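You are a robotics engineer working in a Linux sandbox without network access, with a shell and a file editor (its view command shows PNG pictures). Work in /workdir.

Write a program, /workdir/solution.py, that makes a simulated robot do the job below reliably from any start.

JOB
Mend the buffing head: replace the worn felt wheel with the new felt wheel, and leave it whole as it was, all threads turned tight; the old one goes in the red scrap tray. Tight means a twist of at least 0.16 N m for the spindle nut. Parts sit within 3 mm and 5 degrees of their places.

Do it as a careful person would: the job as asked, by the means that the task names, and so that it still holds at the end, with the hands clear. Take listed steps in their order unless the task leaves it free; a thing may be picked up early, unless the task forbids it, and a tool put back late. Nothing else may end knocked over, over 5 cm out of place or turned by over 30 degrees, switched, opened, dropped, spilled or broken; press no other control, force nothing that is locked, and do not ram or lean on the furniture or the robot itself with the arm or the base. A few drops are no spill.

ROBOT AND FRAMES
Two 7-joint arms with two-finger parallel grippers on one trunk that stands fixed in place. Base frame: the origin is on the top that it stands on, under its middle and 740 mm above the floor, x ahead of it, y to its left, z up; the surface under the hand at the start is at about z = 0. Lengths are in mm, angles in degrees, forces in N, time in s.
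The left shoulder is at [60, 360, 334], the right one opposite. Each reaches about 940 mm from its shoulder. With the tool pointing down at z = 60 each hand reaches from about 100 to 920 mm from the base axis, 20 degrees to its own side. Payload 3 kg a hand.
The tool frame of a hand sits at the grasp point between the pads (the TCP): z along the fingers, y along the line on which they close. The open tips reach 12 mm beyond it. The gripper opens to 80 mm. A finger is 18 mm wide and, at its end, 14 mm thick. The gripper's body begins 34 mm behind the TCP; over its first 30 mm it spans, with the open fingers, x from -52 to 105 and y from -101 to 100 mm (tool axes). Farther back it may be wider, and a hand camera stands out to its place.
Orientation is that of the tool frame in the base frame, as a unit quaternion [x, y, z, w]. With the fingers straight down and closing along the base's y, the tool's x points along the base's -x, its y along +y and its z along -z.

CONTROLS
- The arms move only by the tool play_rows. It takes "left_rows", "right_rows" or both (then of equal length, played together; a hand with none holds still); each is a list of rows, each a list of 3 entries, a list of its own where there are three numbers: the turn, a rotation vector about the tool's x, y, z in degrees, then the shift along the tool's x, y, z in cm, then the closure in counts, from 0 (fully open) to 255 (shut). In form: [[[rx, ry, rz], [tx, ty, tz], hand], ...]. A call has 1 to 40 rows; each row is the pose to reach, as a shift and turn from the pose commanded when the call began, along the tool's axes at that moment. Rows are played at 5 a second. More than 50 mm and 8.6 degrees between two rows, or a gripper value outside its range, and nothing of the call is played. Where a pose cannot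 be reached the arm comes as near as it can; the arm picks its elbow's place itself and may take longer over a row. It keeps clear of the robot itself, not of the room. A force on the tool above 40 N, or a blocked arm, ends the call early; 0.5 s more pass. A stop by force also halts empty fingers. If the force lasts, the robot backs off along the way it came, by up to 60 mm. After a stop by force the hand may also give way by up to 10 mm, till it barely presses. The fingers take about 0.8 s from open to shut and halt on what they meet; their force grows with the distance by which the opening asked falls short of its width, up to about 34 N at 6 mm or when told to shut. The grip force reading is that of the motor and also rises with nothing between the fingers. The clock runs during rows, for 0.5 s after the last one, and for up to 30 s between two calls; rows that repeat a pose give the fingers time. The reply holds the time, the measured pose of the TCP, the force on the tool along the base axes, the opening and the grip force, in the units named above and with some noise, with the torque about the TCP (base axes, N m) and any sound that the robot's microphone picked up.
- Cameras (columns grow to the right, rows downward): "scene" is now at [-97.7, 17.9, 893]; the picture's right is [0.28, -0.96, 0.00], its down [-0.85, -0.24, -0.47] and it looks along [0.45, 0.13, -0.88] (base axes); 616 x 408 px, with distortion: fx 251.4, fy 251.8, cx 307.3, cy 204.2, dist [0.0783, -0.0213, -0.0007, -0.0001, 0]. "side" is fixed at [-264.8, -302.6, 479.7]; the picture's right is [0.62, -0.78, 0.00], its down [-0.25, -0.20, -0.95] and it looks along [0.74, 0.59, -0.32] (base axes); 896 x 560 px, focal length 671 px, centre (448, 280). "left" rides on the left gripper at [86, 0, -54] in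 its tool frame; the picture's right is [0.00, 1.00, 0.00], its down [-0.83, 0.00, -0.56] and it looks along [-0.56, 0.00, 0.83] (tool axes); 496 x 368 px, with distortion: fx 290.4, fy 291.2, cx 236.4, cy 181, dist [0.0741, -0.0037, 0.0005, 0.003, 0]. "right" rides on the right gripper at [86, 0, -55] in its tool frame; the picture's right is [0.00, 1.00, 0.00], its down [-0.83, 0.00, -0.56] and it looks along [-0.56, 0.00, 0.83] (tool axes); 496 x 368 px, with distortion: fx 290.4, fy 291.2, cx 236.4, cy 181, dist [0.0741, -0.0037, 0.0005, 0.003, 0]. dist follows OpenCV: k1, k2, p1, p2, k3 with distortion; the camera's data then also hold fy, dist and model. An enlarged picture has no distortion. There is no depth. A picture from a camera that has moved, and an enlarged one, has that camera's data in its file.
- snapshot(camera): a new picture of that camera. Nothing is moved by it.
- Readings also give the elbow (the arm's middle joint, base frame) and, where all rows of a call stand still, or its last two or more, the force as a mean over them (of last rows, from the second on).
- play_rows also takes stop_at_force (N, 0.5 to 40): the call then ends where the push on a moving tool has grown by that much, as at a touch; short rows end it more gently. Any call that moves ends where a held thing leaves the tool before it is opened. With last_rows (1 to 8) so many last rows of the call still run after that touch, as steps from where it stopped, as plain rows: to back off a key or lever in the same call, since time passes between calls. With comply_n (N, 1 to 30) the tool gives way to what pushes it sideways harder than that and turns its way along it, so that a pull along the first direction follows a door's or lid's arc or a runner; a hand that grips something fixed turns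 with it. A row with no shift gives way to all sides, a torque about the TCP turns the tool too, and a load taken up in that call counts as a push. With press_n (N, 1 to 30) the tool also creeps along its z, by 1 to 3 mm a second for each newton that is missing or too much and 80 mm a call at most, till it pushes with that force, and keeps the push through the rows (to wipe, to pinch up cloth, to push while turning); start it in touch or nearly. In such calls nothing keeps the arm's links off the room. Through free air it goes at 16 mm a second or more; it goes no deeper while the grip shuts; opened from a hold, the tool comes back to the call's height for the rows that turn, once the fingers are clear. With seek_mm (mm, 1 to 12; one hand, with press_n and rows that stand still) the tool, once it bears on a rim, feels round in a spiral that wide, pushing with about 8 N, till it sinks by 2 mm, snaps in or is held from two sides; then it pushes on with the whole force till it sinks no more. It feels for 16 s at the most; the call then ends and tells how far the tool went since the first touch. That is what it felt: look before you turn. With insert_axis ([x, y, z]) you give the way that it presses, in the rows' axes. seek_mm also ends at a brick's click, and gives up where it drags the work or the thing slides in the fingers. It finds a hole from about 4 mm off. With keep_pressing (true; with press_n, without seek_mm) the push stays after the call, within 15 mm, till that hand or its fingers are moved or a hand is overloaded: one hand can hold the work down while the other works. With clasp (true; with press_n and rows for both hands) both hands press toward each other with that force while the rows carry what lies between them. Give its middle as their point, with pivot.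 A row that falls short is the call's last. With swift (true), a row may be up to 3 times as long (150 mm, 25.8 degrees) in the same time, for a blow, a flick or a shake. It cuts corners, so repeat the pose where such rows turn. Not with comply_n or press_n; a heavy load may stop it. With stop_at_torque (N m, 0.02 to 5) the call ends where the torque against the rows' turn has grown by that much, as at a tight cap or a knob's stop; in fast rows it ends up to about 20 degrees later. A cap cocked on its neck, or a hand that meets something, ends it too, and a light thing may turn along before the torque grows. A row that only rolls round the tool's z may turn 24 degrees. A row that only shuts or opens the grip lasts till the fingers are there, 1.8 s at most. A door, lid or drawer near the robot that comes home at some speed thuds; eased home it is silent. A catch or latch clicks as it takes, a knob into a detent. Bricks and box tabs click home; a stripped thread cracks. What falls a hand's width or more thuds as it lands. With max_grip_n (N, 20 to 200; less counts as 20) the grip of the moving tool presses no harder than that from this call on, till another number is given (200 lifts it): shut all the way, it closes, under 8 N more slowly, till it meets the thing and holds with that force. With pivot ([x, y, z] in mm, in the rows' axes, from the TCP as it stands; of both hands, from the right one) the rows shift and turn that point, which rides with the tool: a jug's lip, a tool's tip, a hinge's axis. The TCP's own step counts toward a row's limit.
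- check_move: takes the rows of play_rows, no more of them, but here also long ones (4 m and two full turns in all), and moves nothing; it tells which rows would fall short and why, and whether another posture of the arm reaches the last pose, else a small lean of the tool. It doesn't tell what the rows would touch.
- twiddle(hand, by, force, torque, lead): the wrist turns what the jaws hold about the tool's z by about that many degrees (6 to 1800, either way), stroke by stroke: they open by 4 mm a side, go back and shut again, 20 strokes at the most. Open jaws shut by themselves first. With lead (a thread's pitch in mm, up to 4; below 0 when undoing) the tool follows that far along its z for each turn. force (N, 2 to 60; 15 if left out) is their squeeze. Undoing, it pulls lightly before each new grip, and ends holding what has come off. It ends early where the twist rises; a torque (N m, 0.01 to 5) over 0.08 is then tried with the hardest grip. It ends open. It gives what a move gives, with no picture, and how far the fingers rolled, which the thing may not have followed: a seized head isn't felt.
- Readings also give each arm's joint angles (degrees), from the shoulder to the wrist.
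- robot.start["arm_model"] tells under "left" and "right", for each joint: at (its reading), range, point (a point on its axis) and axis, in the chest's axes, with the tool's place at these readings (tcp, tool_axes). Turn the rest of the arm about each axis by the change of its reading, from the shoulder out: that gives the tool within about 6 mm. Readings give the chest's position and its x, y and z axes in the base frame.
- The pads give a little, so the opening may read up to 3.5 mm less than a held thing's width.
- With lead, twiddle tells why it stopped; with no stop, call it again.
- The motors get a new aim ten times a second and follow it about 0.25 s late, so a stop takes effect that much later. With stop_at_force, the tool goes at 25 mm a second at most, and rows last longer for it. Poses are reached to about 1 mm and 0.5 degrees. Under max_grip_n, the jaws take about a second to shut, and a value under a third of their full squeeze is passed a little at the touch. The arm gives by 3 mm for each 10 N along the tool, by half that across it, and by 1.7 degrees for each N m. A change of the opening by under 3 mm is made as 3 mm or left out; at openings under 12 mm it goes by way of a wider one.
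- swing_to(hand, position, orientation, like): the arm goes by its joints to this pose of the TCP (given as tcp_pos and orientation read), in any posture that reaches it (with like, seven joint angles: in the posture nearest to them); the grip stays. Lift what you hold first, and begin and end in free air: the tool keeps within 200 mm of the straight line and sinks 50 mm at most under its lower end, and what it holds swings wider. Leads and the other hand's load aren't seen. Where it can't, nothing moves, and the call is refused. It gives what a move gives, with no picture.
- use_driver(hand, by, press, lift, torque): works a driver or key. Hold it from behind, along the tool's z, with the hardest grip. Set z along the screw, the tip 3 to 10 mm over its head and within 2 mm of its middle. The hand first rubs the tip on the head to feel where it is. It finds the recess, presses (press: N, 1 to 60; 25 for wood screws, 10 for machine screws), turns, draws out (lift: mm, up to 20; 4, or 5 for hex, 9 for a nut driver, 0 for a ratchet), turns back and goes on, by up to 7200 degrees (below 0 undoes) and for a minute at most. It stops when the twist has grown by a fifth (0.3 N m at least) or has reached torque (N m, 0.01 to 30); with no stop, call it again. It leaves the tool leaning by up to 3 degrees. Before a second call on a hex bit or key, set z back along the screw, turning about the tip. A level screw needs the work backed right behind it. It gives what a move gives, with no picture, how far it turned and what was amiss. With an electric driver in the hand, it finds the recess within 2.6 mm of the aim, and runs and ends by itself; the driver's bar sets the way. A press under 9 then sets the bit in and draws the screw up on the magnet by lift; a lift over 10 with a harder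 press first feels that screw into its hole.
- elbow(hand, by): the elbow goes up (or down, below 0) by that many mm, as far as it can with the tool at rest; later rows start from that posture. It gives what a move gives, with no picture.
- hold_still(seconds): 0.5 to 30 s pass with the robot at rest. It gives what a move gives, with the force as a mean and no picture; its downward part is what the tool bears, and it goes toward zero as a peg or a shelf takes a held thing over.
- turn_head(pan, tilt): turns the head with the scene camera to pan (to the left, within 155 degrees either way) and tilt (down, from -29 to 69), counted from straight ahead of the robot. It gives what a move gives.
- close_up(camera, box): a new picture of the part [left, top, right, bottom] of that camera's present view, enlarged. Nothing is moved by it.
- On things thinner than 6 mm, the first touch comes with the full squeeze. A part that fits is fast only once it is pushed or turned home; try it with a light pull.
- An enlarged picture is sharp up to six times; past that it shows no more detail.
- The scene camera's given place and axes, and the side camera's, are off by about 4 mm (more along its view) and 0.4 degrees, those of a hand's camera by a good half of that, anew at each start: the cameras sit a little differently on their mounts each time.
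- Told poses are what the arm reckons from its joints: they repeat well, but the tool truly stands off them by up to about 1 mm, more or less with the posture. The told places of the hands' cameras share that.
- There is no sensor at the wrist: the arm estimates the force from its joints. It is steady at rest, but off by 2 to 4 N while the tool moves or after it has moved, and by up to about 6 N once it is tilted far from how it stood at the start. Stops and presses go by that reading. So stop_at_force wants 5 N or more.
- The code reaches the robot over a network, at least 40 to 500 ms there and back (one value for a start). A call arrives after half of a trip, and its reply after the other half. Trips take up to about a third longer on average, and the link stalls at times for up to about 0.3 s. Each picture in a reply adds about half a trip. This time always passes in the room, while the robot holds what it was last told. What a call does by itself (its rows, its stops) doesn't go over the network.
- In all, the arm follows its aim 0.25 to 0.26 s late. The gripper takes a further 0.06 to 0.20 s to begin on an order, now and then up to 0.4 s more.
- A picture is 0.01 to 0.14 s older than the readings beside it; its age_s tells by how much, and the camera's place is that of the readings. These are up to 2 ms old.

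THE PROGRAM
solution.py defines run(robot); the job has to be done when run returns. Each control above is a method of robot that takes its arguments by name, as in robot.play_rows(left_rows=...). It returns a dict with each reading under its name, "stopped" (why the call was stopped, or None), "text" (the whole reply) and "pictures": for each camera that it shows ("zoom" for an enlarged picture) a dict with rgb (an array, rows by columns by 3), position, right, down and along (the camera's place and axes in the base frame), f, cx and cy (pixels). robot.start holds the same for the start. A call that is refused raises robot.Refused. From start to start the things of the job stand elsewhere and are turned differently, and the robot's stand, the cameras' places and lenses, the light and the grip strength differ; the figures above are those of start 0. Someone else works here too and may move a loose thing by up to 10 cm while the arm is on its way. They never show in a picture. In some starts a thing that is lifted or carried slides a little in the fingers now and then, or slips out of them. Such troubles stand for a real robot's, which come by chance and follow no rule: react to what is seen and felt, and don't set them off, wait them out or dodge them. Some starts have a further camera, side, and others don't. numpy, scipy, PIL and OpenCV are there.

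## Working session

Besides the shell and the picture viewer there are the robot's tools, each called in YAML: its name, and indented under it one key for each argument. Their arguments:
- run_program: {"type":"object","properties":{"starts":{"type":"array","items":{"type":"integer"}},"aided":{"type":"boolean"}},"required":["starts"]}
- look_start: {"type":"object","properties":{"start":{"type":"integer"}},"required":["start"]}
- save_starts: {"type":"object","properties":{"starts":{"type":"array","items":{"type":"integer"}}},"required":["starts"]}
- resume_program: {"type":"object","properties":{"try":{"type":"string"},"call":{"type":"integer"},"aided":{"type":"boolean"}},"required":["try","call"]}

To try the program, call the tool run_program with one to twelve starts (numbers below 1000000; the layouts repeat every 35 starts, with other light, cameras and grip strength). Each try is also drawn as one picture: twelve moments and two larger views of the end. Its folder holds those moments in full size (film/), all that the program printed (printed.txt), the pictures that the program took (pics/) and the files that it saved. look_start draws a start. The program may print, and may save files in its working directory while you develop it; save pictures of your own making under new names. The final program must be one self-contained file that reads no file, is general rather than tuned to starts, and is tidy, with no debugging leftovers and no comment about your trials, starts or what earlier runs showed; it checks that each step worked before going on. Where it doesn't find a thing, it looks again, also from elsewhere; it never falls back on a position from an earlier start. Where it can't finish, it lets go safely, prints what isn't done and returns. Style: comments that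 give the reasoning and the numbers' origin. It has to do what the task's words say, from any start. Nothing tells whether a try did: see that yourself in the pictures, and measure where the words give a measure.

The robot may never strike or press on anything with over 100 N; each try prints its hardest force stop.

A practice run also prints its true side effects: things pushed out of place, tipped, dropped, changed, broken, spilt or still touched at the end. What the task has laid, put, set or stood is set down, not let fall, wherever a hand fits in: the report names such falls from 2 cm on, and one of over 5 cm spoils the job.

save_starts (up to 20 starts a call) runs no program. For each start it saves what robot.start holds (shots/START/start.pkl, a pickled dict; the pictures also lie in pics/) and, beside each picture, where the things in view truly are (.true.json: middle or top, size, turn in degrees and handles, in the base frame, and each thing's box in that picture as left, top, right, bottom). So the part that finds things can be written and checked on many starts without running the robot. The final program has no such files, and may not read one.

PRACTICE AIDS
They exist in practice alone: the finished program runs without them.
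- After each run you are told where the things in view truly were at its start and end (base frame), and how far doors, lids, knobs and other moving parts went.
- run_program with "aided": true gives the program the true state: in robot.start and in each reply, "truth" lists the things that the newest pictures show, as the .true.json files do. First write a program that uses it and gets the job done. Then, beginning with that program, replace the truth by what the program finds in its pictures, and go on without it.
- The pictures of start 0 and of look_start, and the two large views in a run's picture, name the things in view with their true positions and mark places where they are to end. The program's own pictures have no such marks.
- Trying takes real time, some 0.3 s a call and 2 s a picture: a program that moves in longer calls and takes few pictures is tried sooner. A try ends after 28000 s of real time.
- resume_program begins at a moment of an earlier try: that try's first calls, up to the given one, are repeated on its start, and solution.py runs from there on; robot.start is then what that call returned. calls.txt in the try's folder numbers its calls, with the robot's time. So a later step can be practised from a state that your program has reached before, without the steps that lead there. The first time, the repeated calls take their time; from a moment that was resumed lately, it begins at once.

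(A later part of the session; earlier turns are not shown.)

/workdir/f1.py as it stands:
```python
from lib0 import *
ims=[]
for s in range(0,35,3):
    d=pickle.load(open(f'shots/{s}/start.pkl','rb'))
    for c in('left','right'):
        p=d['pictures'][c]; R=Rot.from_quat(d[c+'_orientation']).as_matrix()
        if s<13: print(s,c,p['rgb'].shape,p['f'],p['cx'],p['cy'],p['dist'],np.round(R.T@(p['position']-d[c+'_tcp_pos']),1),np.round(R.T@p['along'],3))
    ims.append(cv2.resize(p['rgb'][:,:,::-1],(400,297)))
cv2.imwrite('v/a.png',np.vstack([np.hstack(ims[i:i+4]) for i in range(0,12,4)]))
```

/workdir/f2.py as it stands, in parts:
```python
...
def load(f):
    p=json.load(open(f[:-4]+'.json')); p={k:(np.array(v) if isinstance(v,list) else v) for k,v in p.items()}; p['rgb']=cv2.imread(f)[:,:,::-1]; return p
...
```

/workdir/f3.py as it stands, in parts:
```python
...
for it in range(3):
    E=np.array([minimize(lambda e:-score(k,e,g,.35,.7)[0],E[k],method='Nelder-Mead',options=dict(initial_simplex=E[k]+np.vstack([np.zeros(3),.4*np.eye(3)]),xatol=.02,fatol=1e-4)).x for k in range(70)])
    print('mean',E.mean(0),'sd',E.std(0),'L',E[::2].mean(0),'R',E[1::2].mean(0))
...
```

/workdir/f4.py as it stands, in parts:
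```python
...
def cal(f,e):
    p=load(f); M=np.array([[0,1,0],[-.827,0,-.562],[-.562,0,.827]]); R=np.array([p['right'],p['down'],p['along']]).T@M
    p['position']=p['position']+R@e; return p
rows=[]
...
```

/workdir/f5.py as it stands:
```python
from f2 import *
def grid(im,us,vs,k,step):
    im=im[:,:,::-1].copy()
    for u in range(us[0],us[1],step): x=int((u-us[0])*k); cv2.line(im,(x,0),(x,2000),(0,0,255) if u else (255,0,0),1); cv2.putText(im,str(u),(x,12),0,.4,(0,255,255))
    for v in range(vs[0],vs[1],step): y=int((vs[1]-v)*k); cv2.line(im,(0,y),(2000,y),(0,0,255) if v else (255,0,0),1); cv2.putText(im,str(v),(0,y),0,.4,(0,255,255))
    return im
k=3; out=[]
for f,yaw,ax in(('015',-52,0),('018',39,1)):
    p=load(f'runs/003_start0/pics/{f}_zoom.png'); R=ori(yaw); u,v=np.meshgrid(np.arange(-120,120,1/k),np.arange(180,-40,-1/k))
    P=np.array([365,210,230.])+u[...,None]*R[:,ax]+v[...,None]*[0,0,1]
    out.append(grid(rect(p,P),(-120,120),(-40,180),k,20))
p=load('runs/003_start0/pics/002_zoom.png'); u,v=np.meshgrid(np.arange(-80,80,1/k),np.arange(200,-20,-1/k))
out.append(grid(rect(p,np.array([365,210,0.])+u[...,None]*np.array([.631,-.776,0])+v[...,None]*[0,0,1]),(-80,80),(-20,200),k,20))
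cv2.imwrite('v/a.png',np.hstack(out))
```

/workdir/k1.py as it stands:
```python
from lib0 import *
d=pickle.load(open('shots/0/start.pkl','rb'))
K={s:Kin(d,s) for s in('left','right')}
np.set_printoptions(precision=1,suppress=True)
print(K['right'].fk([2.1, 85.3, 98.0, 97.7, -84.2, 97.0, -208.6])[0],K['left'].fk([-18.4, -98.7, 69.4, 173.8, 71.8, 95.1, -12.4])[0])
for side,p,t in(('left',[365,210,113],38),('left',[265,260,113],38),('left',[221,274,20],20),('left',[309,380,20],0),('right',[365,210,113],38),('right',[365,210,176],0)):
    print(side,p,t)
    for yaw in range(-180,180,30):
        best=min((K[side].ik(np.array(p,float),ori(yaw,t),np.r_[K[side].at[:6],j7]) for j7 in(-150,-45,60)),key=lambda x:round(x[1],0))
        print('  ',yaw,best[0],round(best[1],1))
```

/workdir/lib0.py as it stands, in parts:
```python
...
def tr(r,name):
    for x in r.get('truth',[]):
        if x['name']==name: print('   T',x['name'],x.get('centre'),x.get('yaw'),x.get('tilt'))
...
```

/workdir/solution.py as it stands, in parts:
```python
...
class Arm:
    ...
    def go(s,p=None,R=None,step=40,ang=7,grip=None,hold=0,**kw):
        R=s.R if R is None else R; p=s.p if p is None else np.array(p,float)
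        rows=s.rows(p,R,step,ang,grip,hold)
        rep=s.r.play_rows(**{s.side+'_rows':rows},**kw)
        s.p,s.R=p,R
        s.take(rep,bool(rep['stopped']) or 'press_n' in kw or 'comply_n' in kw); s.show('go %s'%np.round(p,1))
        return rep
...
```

```bash
mkdir -p /workdir/src /workdir/old && cd /workdir && mv c1.py c2.py e?.py f1.py f4.py f5.py k1.py mont.py old/ 
cat > src/a_head.py <<'E'
"""Mend the buffing head.

The spindle carries, from the top: nut, flange, mop, collar and the worn wheel.
The first four are parked on free bench, the worn wheel goes into the red tray,
the new wheel takes its place and the rest go back in reverse order.

Lengths are in mm, angles in degrees, forces in N, all in the base frame.
"""
import itertools
from dataclasses import dataclass

import cv2
import numpy as np
from scipy.optimize import minimize
from scipy.spatial.transform import Rotation

UP = np.array([0.0, 0.0, 1.0])


class Stuck(Exception):
    """A step can't be done; the text says why."""


# ------------------------------------------------------------ the job's things

@dataclass(frozen=True)
class Part:
    """A ring that goes on the spindle. The sizes are measured on the parts."""
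    name: str
    colour: str
    radius: float
    height: float
    seat: float   # height of its underside when it is home on the spindle
    side: str     # the hand that takes it off and puts it on
    lean: float   # that hand's lean from the vertical
    rings: tuple  # its visible circular edges: (radius, depth under its top)


# The palm begins 34 behind the TCP, so an upright hand would land on the spindle
# before it reached the collar or a wheel. Leaning by 38, it passes with 6 to spare.
LEAN = 38.0
WHEEL_RINGS = ((27.5, 0.4), (6.8, 0), (5.25, 1.5))
NUT = Part("spindle nut", "black", 16, 15, 162, "right", 0,
           ((15.2, 0.3), (5.3, 0), (4.2, 1.1)))
FLANGE = Part("clamping flange", "steel", 20, 9.5, 152, "right", 0,
              ((20, 1), (18.9, 0), (6.3, 0), (5.25, 1)))
MOP = Part("cotton mop", "yellow", 29, 18, 134, "right", 0,
           ((28.5, 0.8), (24.8, 0), (18.9, 0), (12.9, 0), (5.25, 1.5)))
COLLAR = Part("spacer collar", "brass", 12, 16, 118, "left", LEAN,
              ((12, 0.8), (11.1, 0), (6.2, 0), (5.25, 1)))
WORN = Part("worn felt wheel", "brown", 28, 20, 98, "left", LEAN, WHEEL_RINGS)
NEW = Part("new felt wheel", "cream", 28, 20, 98, "left", LEAN, WHEEL_RINGS)

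TIP = 177.5    # height of the spindle's tip
PITCH = 1.25   # its thread is M8
# The head as upright cylinders (radius, top). The first encloses its square foot.
FOOT, HOUSING, STACK = (92, 8), (54, 78), (30, TIP)
TRAY_SIZE = np.array([130.0, 110.0])
TRAY_RIM, TRAY_FLOOR = 30.0, 4.0


# -------------------------------------------------------------------- geometry

def heading(yaw):
    """Level unit vector(s) at this angle from the base's x."""
    yaw = np.radians(yaw)
    return np.stack([np.cos(yaw), np.sin(yaw), 0 * yaw], -1)


def at_height(point, z):
    return np.array([point[0], point[1], z], float)


def attitude(yaw, lean):
    """Tool axes for fingers that point down and close along a level line.

    The hand leans toward heading(yaw). Its camera is on the opposite side, so a
    lean raises it, and at about 35 it looks straight down.
    """
    angles = np.stack(np.broadcast_arrays(yaw, np.add(lean, 180.0)), -1)
    return Rotation.from_euler("ZY", angles, degrees=True).as_matrix()


def circle(radius, z=0.0, count=24):
    return radius * heading(np.arange(count) * 360.0 / count) + z * UP


def cylinder(base, radius, height):
    return base + np.vstack([circle(radius), circle(radius, height)])


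def block(xs, ys, zs):
    return np.array(list(itertools.product(xs, ys, zs)), float)


def finger_outlines(opening):
    """Both fingers in the tool frame: the pad, then the shank that slopes outward."""
    y = opening / 2
    pad = block((-9, 9), (y, y + 7, y + 14), (12, -5))
    shank = block((-9, 9), (y + 26,), (-25, -34))
    finger = np.vstack([pad, shank])
    return finger, finger * [1, -1, 1]


# The rest of the hand in the tool frame: palm, plug box, camera and wrist flange.
HAND_BODY = np.vstack([block((-20, 20), np.linspace(-102, 102, 13), (-34, -70, -105)),
                       block((-52, -36), (-25, 0, 25), (-45, -65, -85)),
                       block((78, 95, 112), (-13, 13), (-42, -80)),
                       circle(45, -105, 12), circle(45, -150, 12)])
E
cat > src/b_see.py <<'E'


# -------------------------------------------------------------------- pictures

# Colour classes as ranges of log(red/green), log(blue/green) and log brightness.
# The first two count from neutral grey and the third from the green bench mat,
# which serves as the reference card in every picture.
COLOURS = {
    "mat":    ((-1.5, -0.33), (-0.75, -0.10), (-1.6, 0.9)),
    "red":    ((0.60, 3.0), (-0.50, 0.40), (-1.2, 1.5)),
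    "blue":   ((-0.36, -0.08), (-0.04, 0.35), (-0.8, 1.5)),
    "black":  ((-0.17, 0.14), (-0.16, 0.17), (-2.0, 0.35)),
    "steel":  ((-0.20, 0.17), (-0.20, 0.20), (0.15, 3.0)),
    "yellow": ((-0.05, 0.55), (-3.0, -0.70), (-0.7, 1.8)),
    "brass":  ((0.00, 0.45), (-0.95, -0.22), (-0.5, 2.2)),
    "brown":  ((0.03, 0.45), (-0.50, -0.05), (-1.5, 0.55)),
    "cream":  ((-0.12, 0.17), (-0.28, 0.12), (0.60, 3.0)),
}
GREY_FROM_MAT = np.array([0.60, 0.33, 0.0])
PLAIN_MAT = np.array([-0.60, -0.38, 4.0])  # the mat under white light

CELL = 2.0  # the bench map's grid, which covers what the two hands can reach
CORNER = np.array([-60.0, -420.0])
GRID = CORNER + CELL * np.moveaxis(np.mgrid[:420, :590], 0, -1)


class View:
    """One picture and its camera. 'error' is the camera's true minus told place."""

    def __init__(self, picture, error=0.0):
        self.rgb = picture["rgb"].astype(np.float32)
        self.eye = np.asarray(picture["position"]) + error
        self.axes = np.array([picture[key] for key in ("right", "down", "along")])
        self.focal = np.array([picture["f"], picture.get("fy", picture["f"])])
        self.centre = np.array([picture["cx"], picture["cy"]])
        self.dist = picture.get("dist")
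        self.clear = np.ones(self.rgb.shape[:2], np.float32)  # 0 where the view is blocked

        red, green, blue = cv2.split(cv2.GaussianBlur(self.rgb, (0, 0), 0.8) + 3)
        tone = np.log(np.dstack([red / green, blue / green, (red + green + blue) / 3]))
        mat = (tone[..., 0] < -0.3) & (tone[..., 1] < -0.12)
        mat_tone = np.median(tone[mat], 0) if mat.mean() > 0.02 else PLAIN_MAT
        self.tone = tone - mat_tone - GREY_FROM_MAT

    def pixels(self, points):
        local = (points - self.eye) @ self.axes.T
        # Points far outside the view are held there: the lens formula would fold them back.
        x, y = (np.clip(local[..., i] / np.maximum(local[..., 2], 1), -1.5, 1.5) for i in (0, 1))
        if self.dist is not None:
            k1, k2, p1, p2, k3 = self.dist
            r2 = x * x + y * y
            gain = 1 + r2 * (k1 + r2 * (k2 + r2 * k3))
            x, y = (x * gain + 2 * p1 * x * y + p2 * (r2 + 2 * x * x),
                    y * gain + 2 * p2 * x * y + p1 * (r2 + 2 * y * y))
        return (np.stack([x, y], -1) * self.focal + self.centre).astype(np.float32)

    def sample(self, image, points):
        """The image's values at a 2-D array of points; 0 outside the picture."""
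        return cv2.remap(image, self.pixels(points), None, cv2.INTER_LINEAR)

    def from_above(self, image, z):
        """The image redrawn on the bench grid, for things at height z."""
        return self.sample(image, np.dstack([GRID, np.full(GRID.shape[:2], z)]))

    def mask(self, colour):
        low, high = np.array(COLOURS[colour]).T
        return cv2.inRange(self.tone, low, high).astype(np.float32) / 255

    def silhouette(self, solids):
        """1 where any of these convex solids, given by their corners, shows."""
        image = np.zeros_like(self.clear)
        for corners in solids:
            hull = cv2.convexHull(np.rint(self.pixels(corners)).astype(np.int32))
            cv2.fillConvexPoly(image, hull, 1)
        return cv2.dilate(image, np.ones((7, 7)))

    def share(self, colour, z, inner, outer):
        """For each grid cell, the share of a level ring round it that has this colour.

        What can't be seen counts as a third, so that it neither proves nor refutes.
        """
        reach = int(outer / CELL) + 1
        radius = CELL * np.hypot(*np.mgrid[-reach:reach + 1, -reach:reach + 1])
        ring = ((radius >= inner) & (radius <= outer)).astype(np.float32)
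        evidence = self.from_above((self.mask(colour) - 1 / 3) * self.clear, z)
        return np.clip(cv2.filter2D(evidence, -1, ring / ring.sum()) + 1 / 3, 0, 1)


def peak(score):
    """The middle of a score map's highest patch, and the score there."""
    best = np.unravel_index(score.argmax(), score.shape)
    patch = (score >= 0.95 * score[best]) & (np.abs(GRID - GRID[best]).max(-1) < 12)
    return GRID[patch].mean(0), score[best]


def find_head(view):
    """Where the spindle stands: a black nut over a yellow mop over a blue housing.

    The leaflet pictures all three, but only the real head has mat round it.
    """
    score = (view.share("black", TIP, 6, 13) * view.share("yellow", FLANGE.seat, 22, 28)
             * view.share("blue", HOUSING[1] - 10, 36, 52) * view.share("mat", 0, 95, 115))
    xy, best = peak(score)
    return xy if best > 0.06 else None


def find_part(view, part, floor=0.0):
    """Where a part lies flat: a disc of its colour that ends at its radius."""
    top, r = floor + part.height, part.radius
    face = view.share(part.colour, top, 7.5, r - 1.5)
    beyond = view.share(part.colour, top, r + 3, r + 9)
    ground = view.share("red" if floor else "mat", floor, r + 8, r + 20)
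    return peak(face * (1 - beyond) * np.minimum(1, 2.5 * ground))


def find_tray(view):
    """The tray's middle and turn, from the largest red patch if it has the tray's size."""
    red = view.from_above(view.mask("red") * view.clear, TRAY_RIM - 4) > 0.5
    red = cv2.morphologyEx(red.astype(np.uint8), cv2.MORPH_CLOSE, np.ones((3, 3)))
    count, labels, stats, _ = cv2.connectedComponentsWithStats(red)
    if count < 2:
        return None
    cells = GRID[labels == 1 + stats[1:, cv2.CC_STAT_AREA].argmax()]
    xy, size, turn = cv2.minAreaRect(cells.astype(np.float32))
    if size[0] < size[1]:
        size, turn = size[::-1], turn + 90
    return np.array(xy), turn, np.abs(size - TRAY_SIZE).max() < 14


def best_fit(score, spans, steps):
    """Maximise score(candidates, coarse): first over a grid, then from its best point."""
    grid = np.array(list(itertools.product(
        *[np.arange(-span, span + step / 2, step) for span, step in zip(spans, steps)])))
    first = grid[score(grid, True).argmax()]
    simplex = first + np.vstack([np.zeros(len(steps)), 0.4 * np.diag(steps)])
    found = minimize(lambda x: -score(x[None], False)[0], first, method="Nelder-Mead",
                     options={"initial_simplex": simplex, "xatol": 0.02, "fatol": 1e-4})
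    return found.x, -found.fun


def fit_rings(view, part, top, shifts, spans, pitch_axis=UP, pitch_span=0.0):
    """Fit a part's circular edges to the picture.

    The middle of its top face is sought from 'top', along the unit vectors 'shifts'
    as far as 'spans', and its pitch about 'pitch_axis' within 'pitch_span'.
    Returns that middle, the pitch and the mean contrast across the edges.
    """
    out = circle(1, count=48)
    rims = [(radius * out - depth * UP, out) for radius, depth in part.rings]
    near = out[out @ (view.eye - top) > 2 * part.radius]  # where the wall's lower edge shows
    rims.append(((part.radius - 0.3) * near - (part.height - 0.5) * UP, near))
    points, normals = (np.vstack(each) for each in zip(*rims))

    # Logarithms let edges on the black nut count as much as those on bright steel.
    pixels_per_mm = view.focal[0] / np.linalg.norm(top - view.eye)
    logs = {coarse: np.log(8 + cv2.GaussianBlur(view.rgb, (0, 0), max(0.6, blur * pixels_per_mm)))
            for coarse, blur in ((True, 0.5), (False, 0.18))}
    count = len(shifts)

    def score(x, coarse):
        middle = top + x[:, :count] @ np.array(shifts)
        pitch = x[:, count:].sum(1, keepdims=True)
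        turn = Rotation.from_rotvec(pitch * pitch_axis, degrees=True).as_matrix()
        inside, outside = (middle[:, None] + (points + gap * normals) @ turn.transpose(0, 2, 1)
                           for gap in np.array([-1, 1]) * (0.9 if coarse else 0.35))
        step = view.sample(logs[coarse], outside) - view.sample(logs[coarse], inside)
        seen = view.sample(view.clear, outside) * view.sample(view.clear, inside) > 0.99
        # The root keeps a few strong stray edges from outvoting many faint true ones.
        contrast = np.linalg.norm(step, axis=-1) ** 0.5
        return (contrast * seen).sum(1) / np.maximum(seen.sum(1), len(points) / 2)

    steps = [1.0] * count
    if pitch_span:
        spans, steps = [*spans, pitch_span], steps + [3.0]
    x, contrast = best_fit(score, spans, steps)
    return top + x[:count] @ np.array(shifts), x[count:].sum(), contrast


# Edges of a fully open finger's dark pad in the tool frame: two ends and the
# direction toward the brighter side. The other finger is its mirror image.
PAD_EDGES = (((9, 41, 9.87), (9, 47.5, 9.87), (0, 0, 1)),
             ((9, 49.55, -4), (9, 49.55, 8), (0, 1, 0)),
             ((7, 49.15, -4.57), (-7, 49.15, -4.57), (0, 1, 0)),
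             ((-9, 41, -4.92), (-9, 47, -4.92), (0, 0, -1)))


def camera_error(picture, tcp, axes):
    """How far a hand camera sits off its told place, in tool axes.

    It can be several mm, more than the parts' chamfers forgive. The open fingers
    are a target of known shape at the very distance where precision counts.
    """
    view = View(picture)
    points = np.vstack([np.linspace(a, b, 10) for a, b, _ in PAD_EDGES])
    normals = np.repeat([normal for _, _, normal in PAD_EDGES], 10, axis=0)
    points, normals = (np.vstack([each, each * [1, -1, 1]]) for each in (points, normals))
    greys = {coarse: cv2.GaussianBlur(view.rgb.mean(2), (0, 0), blur)
             for coarse, blur in ((True, 2.0), (False, 0.7))}

    def score(errors, coarse):
        bright, dark = (
            view.sample(greys[coarse], tcp + (points + gap * normals - errors[:, None]) @ axes.T)
            for gap in np.array([1, -1]) * (1.0 if coarse else 0.35))
        return (np.sign(bright - dark) * np.abs(bright - dark) ** 0.5).mean(1)

    return best_fit(score, [8, 8, 8], [1.0, 1.0, 1.0])[0]
E
cat > t1.py <<'E'
import sys,glob,json,pickle,time,os
exec(open('src/a_head.py').read()+open('src/b_see.py').read())
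def truth(s):
    T={}
    for f in glob.glob(f'shots/{s}/pics/*.true.json'):
        for t in json.load(open(f))['things']: T[t['name']]=t
    return T
S=sorted(int(s) for s in os.listdir('shots'))
if __name__=='__main__':
  for s in S:
    d=pickle.load(open(f'shots/{s}/start.pkl','rb')); T=truth(s); t0=time.time()
    out=[]
    for c in('left','right'):
        R=Rotation.from_quat(d[c+'_orientation']).as_matrix()
        e=camera_error(d['pictures'][c],np.array(d[c+'_tcp_pos']),R); out.append(np.round(e,1))
    v=View(d['pictures']['scene'])
    sc=(v.share("black", TIP, 6, 13) * v.share("yellow", FLANGE.seat, 22, 28)* v.share("blue", HOUSING[1] - 10, 36, 52) * v.share("mat", 0, 95, 115))
    xy,b=peak(sc); H=np.array(T['spindle nut']['centre'][:2]); far=sc[np.linalg.norm(GRID-H,axis=-1)>40].max()
    w,ws=find_part(v,NEW); tr=find_tray(v); tt=T['red scrap tray']; tt=tt.get('top') or tt['centre']
    print(s,*out,'head',np.round(xy-H),'%.3f %.3f'%(b,far),'wheel',np.round(w-T['new felt wheel']['centre'][:2]),'%.2f'%ws,'tray',tr and (np.round(tr[0]-tt[:2]),tr[2]),'%.1fs'%(time.time()-t0))
E
python t1.py
```

```text
0 [ 3.7  0.3 -3.4] [ 0.   0.8 -1.7] head [-5.  0.] 0.277 0.041 wheel [6. 3.] 0.98 tray (array([5., 5.]), np.True_) 0.6s
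1 [ 2.5 -0.4 -5. ] [-0.4 -0.9  1.6] head [-0. -3.] 0.248 0.033 wheel [6. 0.] 0.98 tray (array([7., 0.]), np.True_) 0.5s
2 [-3.6  0.5  1.7] [ 2.2  0.5 -0.3] head [-15.   1.] 0.240 0.047 wheel [-10.   2.] 0.94 tray (array([-2.,  2.]), np.True_) 0.4s
3 [ 1.  -0.3 -1. ] [ 2.5 -0.7 -2.8] head [-3.  1.] 0.192 0.035 wheel [2. 3.] 0.97 tray (array([3., 5.]), np.True_) 0.5s
4 [ 1.5 -1.3 -1.3] [-3.1 -2.2  2.2] head [-18.  -8.] 0.246 0.036 wheel [-8. -4.] 0.98 tray (array([ -6., -11.]), np.True_) 0.5s
5 [ 2.   0.1 -2.6] [ 0.6 -1.1 -0.4] head [-7. -7.] 0.257 0.052 wheel [ 1. -3.] 0.93 tray (array([ 1., -3.]), np.True_) 0.4s
6 [ 1.3  0.6 -2.6] [-3.6  2.   1. ] head [-3. -7.] 0.232 0.053 wheel [ 2. -8.] 0.97 tray (array([  1., -10.]), np.True_) 0.5s
7 [ 0.2  0.1 -1.4] [-2.5  0.7  1. ] head [-15.  -3.] 0.285 0.046 wheel [-2.  3.] 0.99 tray (array([ 1., -4.]), np.True_) 0.4s
8 [-0.3  0.2 -1.5] [ 1.2  0.8 -0.1] head [-2. -3.] 0.220 0.041 wheel [ 4. -3.] 0.97 tray (array([30., -5.]), np.False_) 0.4s
9 [-2.4  2.1  2.7] [ 1.7  2.8 -4. ] head [-11.  -3.] 0.291 0.048 wheel [-6.  1.] 0.98 tray (array([-6., -2.]), np.True_) 0.5s
10 [-2.2  1.1  3.9] [0.4 1.6 0.2] head [-15.   5.] 0.281 0.041 wheel [-6.  8.] 0.96 tray (array([-8.,  8.]), np.True_) 0.5s
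11 [ 0.6 -0.4 -3.9] [ 1.5  0.6 -1.7] head [-14.  -4.] 0.317 0.040 wheel [-6.  0.] 0.98 tray (array([-9., -2.]), np.True_) 0.5s
12 [-5.4 -2.1  3.5] [ 0.7 -2.9 -0.8] head [-19.  -1.] 0.193 0.044 wheel [-12.   2.] 0.98 tray (array([-13.,   2.]), np.True_) 0.4s
13 [ 1.5 -0.3  1.2] [-0.9  1.2 -0.5] head [-12.  -1.] 0.255 0.047 wheel [-3.  3.] 0.99 tray (array([-5., -2.]), np.True_) 0.5s
14 [0.9 0.8 0.5] [ 1.3  1.8 -0.6] head [-5. -7.] 0.234 0.053 wheel [ 3. -3.] 0.97 tray (array([ 7., -3.]), np.True_) 0.4s
15 [ 0.8 -1.1  0.9] [ 0.8  0.9 -2.3] head [-5. -4.] 0.184 0.041 wheel [ 1. -3.] 0.98 tray (array([ 2., -6.]), np.True_) 0.5s
16 [ 2.  -1.  -0.1] [-0.1  0.8  2.4] head [-16.   5.] 0.334 0.038 wheel [-6.  9.] 0.99 tray (array([-10.,   7.]), np.True_) 0.4s
17 [ 2.7  1.6 -1.5] [ 2.2  0.4 -2.4] head [-8. -7.] 0.174 0.027 wheel [ 1. -4.] 0.97 tray (array([ 0., -4.]), np.True_) 0.5s
18 [0.1 2.2 0.7] [ 0.3  1.3 -0.7] head [-19.   5.] 0.346 0.042 wheel [-10.  11.] 0.99 tray (array([-11.,   5.]), np.True_) 0.5s
19 [-3.7  1.2  1.6] [1.1 0.9 3.5] head [-14.   3.] 0.267 0.041 wheel [-4.  6.] 0.98 tray (array([-10.,   4.]), np.True_) 0.4s
20 [-1.3 -0.7 -0.2] [-2.8  0.3  4. ] head [ 1. -5.] 0.341 0.041 wheel [ 9. -2.] 0.98 tray (array([ 8., -3.]), np.True_) 0.4s
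21 [-3.3 -1.7  2.7] [-1.8  0.7  5.1] head [-17.  -1.] 0.207 0.048 wheel [-8.  4.] 0.98 tray (array([-8.,  5.]), np.True_) 0.4s
22 [-1.   0.4 -0.6] [1.  0.7 2.4] head [-14.  -1.] 0.202 0.041 wheel [-4.  3.] 0.98 tray (array([-7.,  0.]), np.True_) 0.4s
23 [ 1.3  1.2 -5.7] [ 0.8  1.  -1.3] head [-14.  -3.] 0.349 0.044 wheel [-6.  0.] 0.99 tray (array([ 5., -1.]), np.False_) 0.5s
24 [-1.4  1.   4.8] [ 0.7 -0.3  1.4] head [-2.  6.] 0.364 0.034 wheel [ 7. 10.] 1.00 tray (array([25., -8.]), np.False_) 0.5s
25 [-0.7  3.   1.5] [ 0.4 -0.   2.2] head [-11.  -9.] 0.291 0.039 wheel [-6. -5.] 0.98 tray (array([ -4., -10.]), np.True_) 0.5s
26 [ 0.7 -0.6 -0.6] [ 1.9  2.4 -1. ] head [-8.  7.] 0.211 0.044 wheel [-4.  8.] 0.98 tray (array([-8., 10.]), np.True_) 0.4s
27 [-0.1 -0.9  4.1] [0.5 0.3 2.8] head [-12.   8.] 0.225 0.034 wheel [-2. 14.] 0.98 tray (array([-2., 12.]), np.True_) 0.5s
28 [-0.2 -1.9  0.4] [-1.2 -5.5 -3.8] head [-13.  -1.] 0.280 0.039 wheel [-5.  1.] 0.98 tray (array([-7.,  0.]), np.True_) 0.5s
29 [0.5 2.6 1.5] [ 0.9  3.2 -1. ] head [-7. -2.] 0.320 0.042 wheel [0. 1.] 0.99 tray (array([-0.,  3.]), np.True_) 0.4s
30 [ 0.1 -1.2 -0.9] [-0.5 -2.9  0.5] head [-12.   3.] 0.200 0.043 wheel [0. 7.] 0.98 tray (array([-8.,  2.]), np.True_) 0.4s
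31 [-2.6  2.7  0.8] [-1.7  1.2 -1.7] head [-13.  -5.] 0.220 0.049 wheel [-1. -1.] 0.99 tray (array([-4., -5.]), np.True_) 0.5s
32 [ 1.3 -0.9 -3.4] [-0.4 -1.4  0.7] head [-11.  -3.] 0.137 0.044 wheel [-7. -1.] 0.98 tray (array([-7., -2.]), np.True_) 0.5s
33 [-0.6  3.  -0.3] [-1.9 -0.6 -0.7] head [-9.  0.] 0.232 0.047 wheel [-1.  3.] 0.97 tray (array([10., -7.]), np.False_) 0.5s
34 [ 1.2  1.  -2.7] [0.3 1.3 3.7] head [-17.  -5.] 0.269 0.051 wheel [-12.  -2.] 0.98 tray (array([-8., -7.]), np.True_) 0.4s
100 [ 2.1 -1.1 -1.3] [-0.9  1.4  2.4] head [-6. -9.] 0.359 0.036 wheel [ 2. -4.] 0.99 tray (array([ 4., -4.]), np.True_) 0.5s
217 [-4.6 -0.4  1.5] [ 0.2 -0.3  3.4] head [-10.  -3.] 0.252 0.042 wheel [-3. -2.] 0.99 tray (array([ 1., -8.]), np.False_) 0.4s
338 [-1.7 -0.6  1.2] [-3.4 -0.9  0.1] head [-14.   5.] 0.251 0.046 wheel [-6.  9.] 0.98 tray (array([1., 6.]), np.False_) 0.4s
459 [-0.4  1.5 -3. ] [-2.2 -0.   5.2] head [-14.  -6.] 0.269 0.031 wheel [-3. -2.] 0.98 tray (array([ 1., -7.]), np.True_) 0.5s
571 [ 3.7  0.5 -2.6] [ 1.2 -1.3 -0.5] head [ -6. -10.] 0.334 0.047 wheel [ 3. -7.] 0.98 tray (array([-0., -8.]), np.True_) 0.4s
692 [ 3.6  0.3 -1.3] [ 3.8  2.1 -0.6] head [-14.  -6.] 0.231 0.041 wheel [-7. -1.] 0.98 tray (array([-6., -2.]), np.True_) 0.4s
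813 [-1.9 -0.3  2.8] [ 4.5  1.5 -6.2] head [-14.  -0.] 0.295 0.050 wheel [-5.  3.] 0.97 tray (array([-4.,  3.]), np.True_) 0.4s
934 [-2.6  1.  -2.8] [ 0.1  1.3 -0.9] head [-9. -7.] 0.264 0.042 wheel [-1. -3.] 0.98 tray (array([-1., -8.]), np.True_) 0.4s
1055 [ 1.5 -0.   3. ] [ 2.5  1.3 -2.9] head [-13.   4.] 0.209 0.052 wheel [-7.  8.] 0.93 tray (array([-7.,  6.]), np.True_) 0.4s
1176 [-0.4 -0.4  0.6] [ 3.3  1.6 -2.6] head [-2. -6.] 0.163 0.043 wheel [ 2. -4.] 0.97 tray (array([ 4., -2.]), np.True_) 0.5s
1297 [-1.9  2.1 -3. ] [-1.4 -1.2  1.1] head [-4. -7.] 0.163 0.046 wheel [-2. -6.] 0.96 tray (array([  5., -11.]), np.True_) 0.5s
1418 [-2.1 -3.4  2. ] [ 2.4 -0.4 -1.8] head [-9.  6.] 0.371 0.043 wheel [1. 8.] 1.00 tray (array([-1.,  6.]), np.False_) 0.5s
2539 [ 0.3  2.2 -4.3] [-2.5  0.1  2.8] head [-5. -8.] 0.333 0.035 wheel [ 2. -5.] 0.99 tray (array([-2., -7.]), np.True_) 0.4s
3660 [ 0.6  1.4 -4.5] [ 0.6 -1.6 -2.2] head [-9. -1.] 0.293 0.038 wheel [2. 3.] 0.98 tray (array([-2.,  1.]), np.True_) 0.4s
4781 [-0.7  1.2 -0.7] [ 2.9 -2.  -2.7] head [-14.  -1.] 0.265 0.039 wheel [-3.  5.] 0.98 tray (array([-3.,  2.]), np.True_) 0.4s
5902 [-0.3  1.3 -1.1] [5.9 0.5 2.1] head [-16.  -3.] 0.257 0.036 wheel [-6.  1.] 0.99 tray (array([-10.,   1.]), np.True_) 0.4s
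7023 [ 1.8 -0.9 -4. ] [-1.  -0.4  4.4] head [-3. -1.] 0.253 0.045 wheel [2. 0.] 0.97 tray (array([12., -0.]), np.True_) 0.4s
8144 [0.4 2.7 1.8] [ 5.2 -1.1 -0.2] head [-5. -5.] 0.193 0.040 wheel [ 4. -4.] 0.97 tray (array([ 21., -23.]), np.False_) 0.5s
9265 [-1.1  2.9 -0.2] [ 1.3 -0.3 -1.4] head [-10.  -1.] 0.325 0.045 wheel [-0.  1.] 0.99 tray (array([-1., -1.]), np.True_) 0.5s
10386 [ 2.9  0.6 -3.6] [ 4.6 -1.4 -3.3] head [-7. -3.] 0.211 0.034 wheel [2. 0.] 0.98 tray (array([ 2., -0.]), np.True_) 0.5s
```

```bash
cd /workdir && cut -c1-330 runs/008_start0/printed.txt | head -70; cat old/e5.py; cut -c1-400 runs/00[456]*/printed.txt | grep -i -A2 twiddle | head -40
```

```text
--- off [0, 0]
go [365.  208.6 200. ] t 278.8 [365.4, 208.4, 200.4] rot [-0.1 -0.1 -0.1] F [1.5, 3.2, -1.6] w 54.6 33.8   
go [364.6 208.8 199.6] t 279.8 [365.3, 208.4, 200.4] rot [-0.   0.  -0.1] F [1.3, 3.2, -1.3] w 54.6 33.7   
go [364.3 209.  199.2] t 280.7 [365.4, 208.6, 199.2] rot [-0.   0.  -0.1] F [1.6, 3.5, -0.9] w 54.6 33.8   
go [363.9 209.  200. ] t 281.7 [363.9, 209.2, 200.3] rot [-0.   0.  -0.1] F [1.9, 3.2, -1.1] w 54.6 33.7   
go [365.  208.4 199.7] t 282.7 [365.4, 208.7, 200.3] rot [-0.   0.  -0.1] F [1.8, 3.3, -1.9] w 54.6 34.2   
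go [364.6 208.3 113.4] t 286.9 [365.0, 208.5, 114.2] rot [ 0.1 -0.1 -0. ] F [4.6, 4.4, -1.5] w 54.6 34.6   
   T worn felt wheel [365.0, 210.0, 110.0] -90.0 0
go [364.6 208.3 205. ] t 290.0 [364.8, 208.1, 205.7] rot [0. 0. 0.] F [2.4, 2.4, -1.8] w 54.6 33.8   
--- off [1, 0]
go [366.  208.6 200. ] t 290.9 [366.4, 208.3, 200.2] rot [-0.   0.  -0.1] F [1.7, 2.7, -1.4] w 54.6 34.4   
go [365.6 208.9 199.8] t 291.9 [366.4, 208.3, 200.3] rot [-0.   0.  -0.1] F [1.9, 2.9, -1.5] w 54.6 33.7   
go [365.2 209.2 199.5] t 292.9 [365.1, 209.1, 200.1] rot [-0.   0.  -0.1] F [1.2, 3.3, -1.1] w 54.6 33.8   
go [366.1 208.7 199.4] t 293.9 [366.5, 208.3, 199.9] rot [-0.   0.  -0.1] F [1.5, 2.8, -1.4] w 54.6 33.7   
go [365.6 209.  199.5] t 294.8 [366.6, 208.3, 200.0] rot [-0.   0.  -0.1] F [1.6, 2.9, -1.3] w 54.6 33.2   
go [365.  209.3 113.5] t 299.0 [365.4, 208.9, 114.2] rot [-0.   0.  -0.1] F [2.0, 3.6, -1.1] w 54.6 34.1   
   T worn felt wheel [365.0, 210.0, 111.0] -90.0 0
go [365.  209.3 205. ] t 302.1 [365.0, 209.1, 205.6] rot [-0.   0.  -0.1] F [3.6, 3.2, -2.7] w 54.6 33.7   
--- off [0, -1.5]
go [365.  207.1 200. ] t 303.0 [365.6, 206.5, 200.6] rot [-0.   0.  -0.1] F [2.3, 2.7, -0.9] w 54.6 33.6   
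go [364.4 207.7 199.4] t 304.0 [364.4, 207.3, 200.3] rot [-0.   0.  -0.1] F [2.8, 3.1, -0.7] w 54.6 33.8   
go [365.  207.5 199.1] t 305.0 [365.3, 207.4, 199.1] rot [-0.   0.  -0.1] F [2.9, 2.6, -0.9] w 54.6 33.7   
go [364.7 207.2 200. ] t 305.9 [364.7, 206.7, 200.5] rot [-0.   0.  -0.1] F [3.0, 2.4, -0.8] w 54.6 34.0   
go [365.  207.6 199.5] t 306.9 [364.8, 206.8, 200.5] rot [-0.   0.  -0.1] F [2.8, 2.5, -0.8] w 54.6 34.0   
go [365.2 207.9 113. ] t 311.1 [365.7, 208.3, 113.7] rot [-0.   0.  -0.1] F [3.0, 6.0, -0.9] w 54.6 33.9   
   T worn felt wheel [365.0, 210.0, 110.0] -90.0 0
go [365.2 207.9 205. ] t 314.1 [365.2, 207.8, 205.4] rot [-0.   0.  -0.1] F [2.0, 3.4, -2.2] w 54.6 33.8   
--- off [-2, 0]
go [363.  208.6 200. ] t 315.1 [363.3, 208.2, 200.6] rot [-0.1 -0.1 -0.1] F [2.5, 3.4, -1.8] w 54.6 33.9   
go [362.7 209.  199.4] t 316.1 [363.4, 208.3, 199.2] rot [0. 0. 0.] F [2.1, 3.1, -1.8] w 54.6 33.9   
go [362.3 209.3 200.2] t 317.1 [362.2, 209.0, 200.1] rot [0. 0. 0.] F [3.1, 2.5, -2.3] w 54.6 34.1   
go [363.1 208.9 200.1] t 318.0 [363.6, 208.2, 200.1] rot [0. 0. 0.] F [2.1, 3.0, -2.7] w 54.6 34.0   
go [362.5 209.3 200. ] t 319.0 [363.2, 209.3, 200.1] rot [0. 0. 0.] F [2.0, 2.8, -2.4] w 54.6 33.5   
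go [362.3 208.6 113.9] t 321.2 [363.9, 208.3, 172.4] rot [0. 0. 0.] F [5.8, 2.8, -1.2] w 54.6 33.1 STOP stopped in row 8 (left hand): the force on the tool changed by as much 
   T worn felt wheel [363.0, 210.0, 169.0] -90.0 0
go [363.9 208.3 205. ] t 322.9 [362.9, 208.3, 204.7] rot [-0.   0.2  0.1] F [2.5, 2.6, -2.2] w 54.6 33.9   
--- off [0, 3]
go [365.  211.6 200. ] t 323.9 [363.6, 212.3, 199.1] rot [ 0.   0.1 -0.1] F [2.0, 2.8, -2.4] w 54.6 34.2   
go [366.4 210.9 200.9] t 324.8 [365.3, 211.1, 200.4] rot [ 0.   0.1 -0.1] F [2.2, 2.7, -3.0] w 54.6 33.9   
go [366.1 211.4 200.5] t 325.8 [365.2, 211.2, 200.4] rot [ 0.   0.1 -0.1] F [2.2, 3.0, -3.2] w 54.6 34.5   
go [365.9 211.8 200.1] t 326.8 [364.8, 212.1, 199.6] rot [ 0.   0.1 -0.1] F [1.9, 2.7, -2.8] w 54.6 33.8   
go [366.1 211.3 200.5] t 327.7 [364.8, 212.0, 199.7] rot [ 0.   0.1 -0.1] F [1.7, 2.8, -2.6] w 54.6 34.1   
go [366.3 210.9 114.8] t 329.2 [365.3, 210.8, 189.3] rot [0. 0. 0.] F [4.3, 0.8, -1.1] w 54.6 34.3 STOP stopped in row 4 (left hand): the force on the tool changed by as much 
   T worn felt wheel [365.0, 212.0, 186.0] -90.0 0
go [365.3 210.8 205. ] t 330.3 [364.9, 211.5, 204.7] rot [0.1 0.1 0.1] F [2.5, 3.3, -2.3] w 54.6 34.2   
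def run(robot):
    L=Arm(robot,'left'); L.grip=255
    Z=np.array([0,0,1.]); p0=np.array([365.0,208.6,0]); T=L.R
    for off in ([0,0],[1,0],[0,-1.5],[-2,0],[0,3]):
        print('--- off',off)
        p=p0+[*off,0]
        L.go(p+200*Z,hold=1); L.trim(p+200*Z)
        d=L.p-L.mp
        L.go(p+d+114*Z,step=5,stop_at_force=8)
        tr(zoom(robot,'side',SIDE,[365,210,150],60),'worn felt wheel')
        L.go([*L.p[:2],205],step=8)
twiddle{'hand': 'right', 'by': -720, 'force': 30, 'lead': -1.25} t 71.9 right [365.1, 209.8, 178.4] [0.869, 0.495, 0.005, 0.0] F [1.7, 0.3, 0.0] T [-0.01, 0.1, 0.01] w 48.4 0.0 J [18.7, 38.3, 49.6, 103.3, -35.6, 54.8, -155.7]   ['fingers rolled: -720.0', 'strokes: 6']
dict_keys(['stopped', 'text', 't', 'left_tcp_pos', 'left_orientation', 'left_force', 'left_mean force', 'left_ft_torque', 'left_gripper_width', 'left_gripper_force', 'left_joint angles', 'left_elbow', 'right_tcp_pos', 'right_orientation', 'right_force', 'right_mean force', 'right_ft_torque', 'right_gripper_width', 'right_gripper_force', 'right_joint angles', 'right_elbow', 'chest position', 'chest
   T new felt wheel [278.0, 64.0, 10.0] 58.0 0
--
twiddle{'hand': 'right', 'by': -1800, 'force': 30, 'lead': -1.25} t 148.2 right [365.0, 210.2, 182.2] [0.642, 0.767, 0.003, -0.001] F [2.1, 0.4, 0.7] T [-0.01, 0.32, 0.01] w 48.4 0.1 J [13.6, 42.5, 56.6, 102.5, -41.5, 58.2, -193.4]   ['fingers rolled: -940.0', 'strokes: 6']
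   T new felt wheel [278.0, 64.0, 10.0] 58.0 0
   T spacer collar [365.0, 210.0, 126.0] -90.0 0
--
twiddle{'hand': 'right', 'by': -1800, 'force': 30, 'lead': -1.25} t 194.0 right [364.5, 209.2, 189.2] [0.64, 0.768, 0.002, -0.004] F [3.1, 0.4, -1.4] T [-0.01, 0.22, 0.0] w 31.2 30.7 J [12.9, 42.0, 57.5, 102.6, -40.9, 58.7, -194.1] STOP it has come off its thread and is still held ['fingers rolled: -540.0', 'strokes: 4', 'stopped: it has come off its thread and is still held']
   T spindle nut [364.0, 210.0, 182.0] -48.0 1
go [364.5 209.2 219.2] t 196.1 right [364.6, 208.9, 218.6] [0.64, 0.768, 0.002, -0.003] F [1.1, 1.4, -0.6] T [0.01, 0.13, -0.05] w 31.2 29.8 J [11.5, 39.7, 59.7, 101.9, -38.6, 61.3, -195.3]   ["right joints allow a turn about the tool's z of: [340.0, -20.0]"]
```

```bash
cd /workdir && python - <<'E'
s=open('src/b_see.py').read()
s=s.replace('''    return xy if best > 0.06 else None''','''    return xy if best > 0.09 else None  # clutter scores up to 0.05, the head from 0.14''')
s=s.replace('''"brass":  ((0.00, 0.45), (-0.95, -0.22), (-0.5, 2.2)),''','''"brass":  ((-0.03, 0.45), (-0.95, -0.28), (-0.5, 2.2)),''')
a=s.index('def find_part'); b=s.index('def find_tray')
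s=s[:a]+'''def part_score(view, part):
    """0 to 1 for each grid cell: a disc of the part's colour and size lies flat there."""
    r = part.radius
    face = view.share([part.colour], part.height, 7.5, r - 1.5)
    beyond = view.share([part.colour], part.height, r + 3, r + 9)
    ground = view.share(["mat", "red", "blue"], 0, r + 8, r + 20)  # not a printed picture
    return face * (1 - beyond) * np.minimum(1, 2 * ground)


'''+s[b:]
s=s.replace('''    def mask(self, colour):
        low, high = np.array(COLOURS[colour]).T
        return cv2.inRange(self.tone, low, high).astype(np.float32) / 255
''','''    def mask(self, colours):
        """1 where the picture has one of these colours."""
        masks = [cv2.inRange(self.tone, *np.array(COLOURS[name]).T) for name in colours]
        return np.any(masks, 0).astype(np.float32)
''')
s=s.replace('def share(self, colour, z','def share(self, colours, z').replace('(self.mask(colour) - 1 / 3)','(self.mask(colours) - 1 / 3)').replace('that has this colour.','that has these colours.')
s=s.replace('''    score = (view.share("black", TIP, 6, 13) * view.share("yellow", FLANGE.seat, 22, 28)
             * view.share("blue", HOUSING[1] - 10, 36, 52) * view.share("mat", 0, 95, 115))''','''    score = (view.share(["black"], TIP, 6, 13) * view.share(["yellow"], FLANGE.seat, 22, 28)
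             * view.share(["blue"], HOUSING[1] - 10, 36, 52) * view.share(["mat"], 0, 95, 115))''')
s=s.replace('view.mask("red")','view.mask(["red"])')
s=s.replace('''def peak(score):''','''def cell_of(points):
    """Grid indices of points, as a pair of arrays."""
    index = np.rint((np.asarray(points)[..., :2] - CORNER) / CELL).astype(int)
    return tuple(np.moveaxis(np.clip(index, 0, np.array(GRID.shape[:2]) - 1), -1, 0))


def distance_map(point):
    return np.linalg.norm(GRID - point[:2], axis=-1)


def peak(score):''')
s=s.replace("(np.abs(GRID - GRID[best]).max(-1) < 12)","(distance_map(GRID[best]) < 12)")
open('src/b_see.py','w').write(s)
E
cat > src/c_bench.py <<'E'


# --------------------------------------------------------------- the bench map

class Bench:
    """What is known to stand where, and which of the bench is bare mat."""

    def __init__(self):
        self.free = np.zeros(GRID.shape[:2], bool)
        self.head = None   # xy of the spindle
        self.tray = None   # xy and turn of the scrap tray
        self.loose = {NEW: None}  # parts lying about: the middle of the underside, if known

    def placed(self):
        return [(part, base) for part, base in self.loose.items() if base is not None]

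    def tray_corners(self):
        xy, turn = self.tray
        return cv2.boxPoints((tuple(xy), tuple(TRAY_SIZE), turn))

    def in_tray(self, point):
        return self.tray is not None and cv2.pointPolygonTest(
            self.tray_corners(), tuple(map(float, point[:2])), True) > 10

    def update(self, view):
        """Take in a new picture. Loose things may have been moved since the last one."""
        self.update_tray(view)
        for part in self.loose:
            self.update_part(view, part)

        solids = [cylinder(base, part.radius, part.height) for part, base in self.placed()]
        if self.head is not None:
            solids += [cylinder(at_height(self.head, 0), *shape) for shape in (HOUSING, STACK)]
        if self.tray is not None:
            solids.append(np.array([at_height(corner, z) for corner in self.tray_corners()
                                    for z in (0, TRAY_RIM)]))
        # Bench that is hidden by a known thing keeps what earlier pictures told of it.
        in_sight = view.from_above(view.clear * (1 - view.silhouette(solids)), 0) > 0.99
        mat = view.from_above(view.mask(["mat"]) * view.clear, 0) > 0.5
        self.free = mat | (self.free & ~in_sight)

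    def update_tray(self, view):
        seen = find_tray(view)
        if seen is not None and seen[2]:
            self.tray = seen[:2]

    def update_part(self, view, part):
        score, old = part_score(view, part), self.loose[part]
        if self.head is not None:
            score[distance_map(self.head) < HOUSING[0]] = 0
        if old is not None:
            score[distance_map(old) > 15] *= 0.85  # most likely it has stayed put
        xy, best = peak(score)
        if best > 0.55:
            self.loose[part] = at_height(xy, TRAY_FLOOR if self.in_tray(xy) else 0)
        elif old is not None and view.share(["mat"], 0, 0, part.radius)[cell_of(old)] > 0.7:
            self.loose[part] = None

    def heights(self, without):
        """Height of what stands on each cell, leaving out one part or the STACK."""
        known = np.zeros(self.free.shape, np.float32)
        explained = self.free.copy()
        rounds = [(part, base, part.radius, base[2] + part.height) for part, base in self.placed()]
        if self.head is not None:
            rounds += [(shape, self.head, *shape) for shape in (FOOT, HOUSING, STACK)]
        for thing, xy, radius, top in rounds:
            distance = distance_map(xy)
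            explained |= distance < radius + 8
            if thing is not without:
                known[distance < radius] = np.maximum(known[distance < radius], top)
        if self.tray is not None:
            outline = np.column_stack(cell_of(self.tray_corners())[::-1]).astype(np.int32)
            rim = cv2.polylines(np.zeros_like(known), [outline], True, TRAY_RIM, 2)
            known = np.maximum(known, rim)
            explained |= cv2.dilate(cv2.fillConvexPoly(rim, outline, 1), np.ones((9, 9))) > 0

        # Anything else is taken to rise like the leaflet, the tallest thing about:
        # at 70 degrees from its outline, up to 270.
        unknown = cv2.morphologyEx((~explained).astype(np.uint8), cv2.MORPH_OPEN, np.ones((3, 3)))
        depth = CELL * cv2.distanceTransform(unknown, cv2.DIST_L2, 3)
        return np.maximum(known, unknown * np.minimum(20 + 2.75 * depth, 270))

    def room(self, without=None):
        """A function that gives the least level distance from sets of points to things."""
        heights = self.heights(without)
        levels = np.arange(0, 300, 10)  # a point passes over what ends 4 under its level
        gaps = CELL * np.array([
            cv2.distanceTransform((heights <= max(level - 4, 0)).astype(np.uint8), cv2.DIST_L2, 3)
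            for level in levels]).clip(0, 500)

        def least(points):
            level = np.clip(points[..., 2] // 10, 0, len(levels) - 1).astype(int)
            return gaps[(level, *cell_of(points))].min(-1)
        return least
E
cat > src/d_arm.py <<'E'


# -------------------------------------------------------------------- the arms

class Retry(Exception):
    """A step went wrong in a way that a fresh attempt can mend."""


class Joints:
    """One arm's kinematics, to tell beforehand which hand poses come easily."""

    def __init__(self, start, side):
        model = start["arm_model"][side]
        chest, origin = np.array(start["chest axes"]), np.array(start["chest position"])
        self.at, self.limits = np.array(model["at"]), np.array(model["range"])
        self.points = np.array(model["point"]) @ chest + origin
        self.axes = np.array(model["axis"]) @ chest
        self.tcp = np.array(model["tcp"]) @ chest + origin
        self.tool = (np.array(model["tool_axes"]) @ chest).T
        self.shoulder = self.points[0]
        self.first_sense, self.last_sense = np.sign(self.axes[[0, 6], 2])

    def bearing(self, points):
        """Direction from the shoulder. With the last joint at 0 the hand's yaw equals it."""
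        away = np.asarray(points) - self.shoulder
        return np.degrees(np.arctan2(away[..., 1], away[..., 0]))

    def yaw_at(self, points, last_joint):
        """The rough yaw for an angle of the last joint, not wrapped to one turn."""
        return self.bearing(points) + self.last_sense * last_joint

    def forward(self, angles):
        turn, shift = np.eye(3)[None], np.zeros((len(angles), 3))
        points, axes = [], []
        for point, axis, angle in zip(self.points, self.axes, (angles - self.at).T):
            points.append(turn @ point + shift)
            turn = turn @ Rotation.from_rotvec(np.outer(angle, axis), degrees=True).as_matrix()
            axes.append(turn @ axis)
            shift = points[-1] - turn @ point
        return turn @ self.tcp + shift, turn @ self.tool, np.stack(points, 1), np.stack(axes, 1)

    def solve(self, tcps, yaws, lean):
        """For many poses: degrees left to the nearest joint limit (-1 if out of reach),
        and the places of the two wrist joints. The elbow is kept upright (joint 3 at 0)."""
        bearing, goal = self.bearing(tcps), attitude(yaws, lean)
        angles = np.tile([0.0, 15, 0, 130, 0, 40, 0], (len(tcps), 1))  # a reach to the bench
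        angles[:, 0], angles[:, 6] = self.first_sense * bearing, self.last_sense * (yaws - bearing)
        for _ in range(25):  # damped least squares; 300 mm weigh as much as a radian
            tcp, tool, points, axes = self.forward(angles)
            miss = np.hstack([(tcps - tcp) / 300,
                              Rotation.from_matrix(goal @ tool.transpose(0, 2, 1)).as_rotvec()])
            slope = np.dstack([np.cross(axes, tcp[:, None] - points) / 300, axes])
            slope[:, 2] = 0
            step = slope @ np.linalg.solve(slope.transpose(0, 2, 1) @ slope + 1e-3 * np.eye(6),
                                           miss[..., None])
            angles = np.clip(angles + np.degrees(step[..., 0]).clip(-20, 20), *self.limits.T)
        margin = np.minimum(angles - self.limits[:, 0], self.limits[:, 1] - angles).min(1)
        return np.where(np.linalg.norm(miss, axis=1) < 0.005, margin, -1), points[:, 5:]


class Arm:
    """One arm with its hand and camera. A pose is the TCP, a yaw and a lean."""

    def __init__(self, robot, side):
        self.robot, self.side = robot, side
        self.joints = Joints(robot.start, side)
        self.closure = 0
        self.load = None  # the part in the jaws
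        self.read(robot.start)
        picture = robot.start["pictures"][side]
        self.camera_error = camera_error(picture, self.tcp, self.axes)
        # The part of the picture that shows a held part: 100 px are 37 mm there.
        u, v = View(picture).pixels(self.tcp).astype(int).tolist()
        self.jaws_box = [u - 110, v - 105, u + 110, picture["rgb"].shape[0]]

    def read(self, reply):
        side = self.side
        self.tcp = np.array(reply[side + "_tcp_pos"])
        self.axes = Rotation.from_quat(reply[side + "_orientation"]).as_matrix()
        self.force = np.array(reply[side + "_force"])
        self.opening = reply[side + "_gripper_width"]
        self.angles = np.array(reply[side + "_joint angles"])
        self.lean = np.degrees(np.arctan2(self.axes[2, 0], -self.axes[2, 2]))
        # Yaw is counted on through whole turns, so that a move never winds the wrist
        # the short way round into its stop.
        yaw = np.degrees(np.arctan2(-self.axes[0, 1], self.axes[1, 1]))
        self.yaw = yaw + 360 * round((self.joints.yaw_at(self.tcp, self.angles[6]) - yaw) / 360)
        return reply

    def holds(self, part):
        """The pads give, so a held part reads up to 3.5 under its width."""
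        return -4.5 < self.opening - 2 * part.radius < 1.5

    def play(self, rows, **stops):
        reply = self.read(self.robot.play_rows(**{self.side + "_rows": rows}, **stops))
        if self.load and not self.holds(self.load):
            raise Retry("it has left the jaws")
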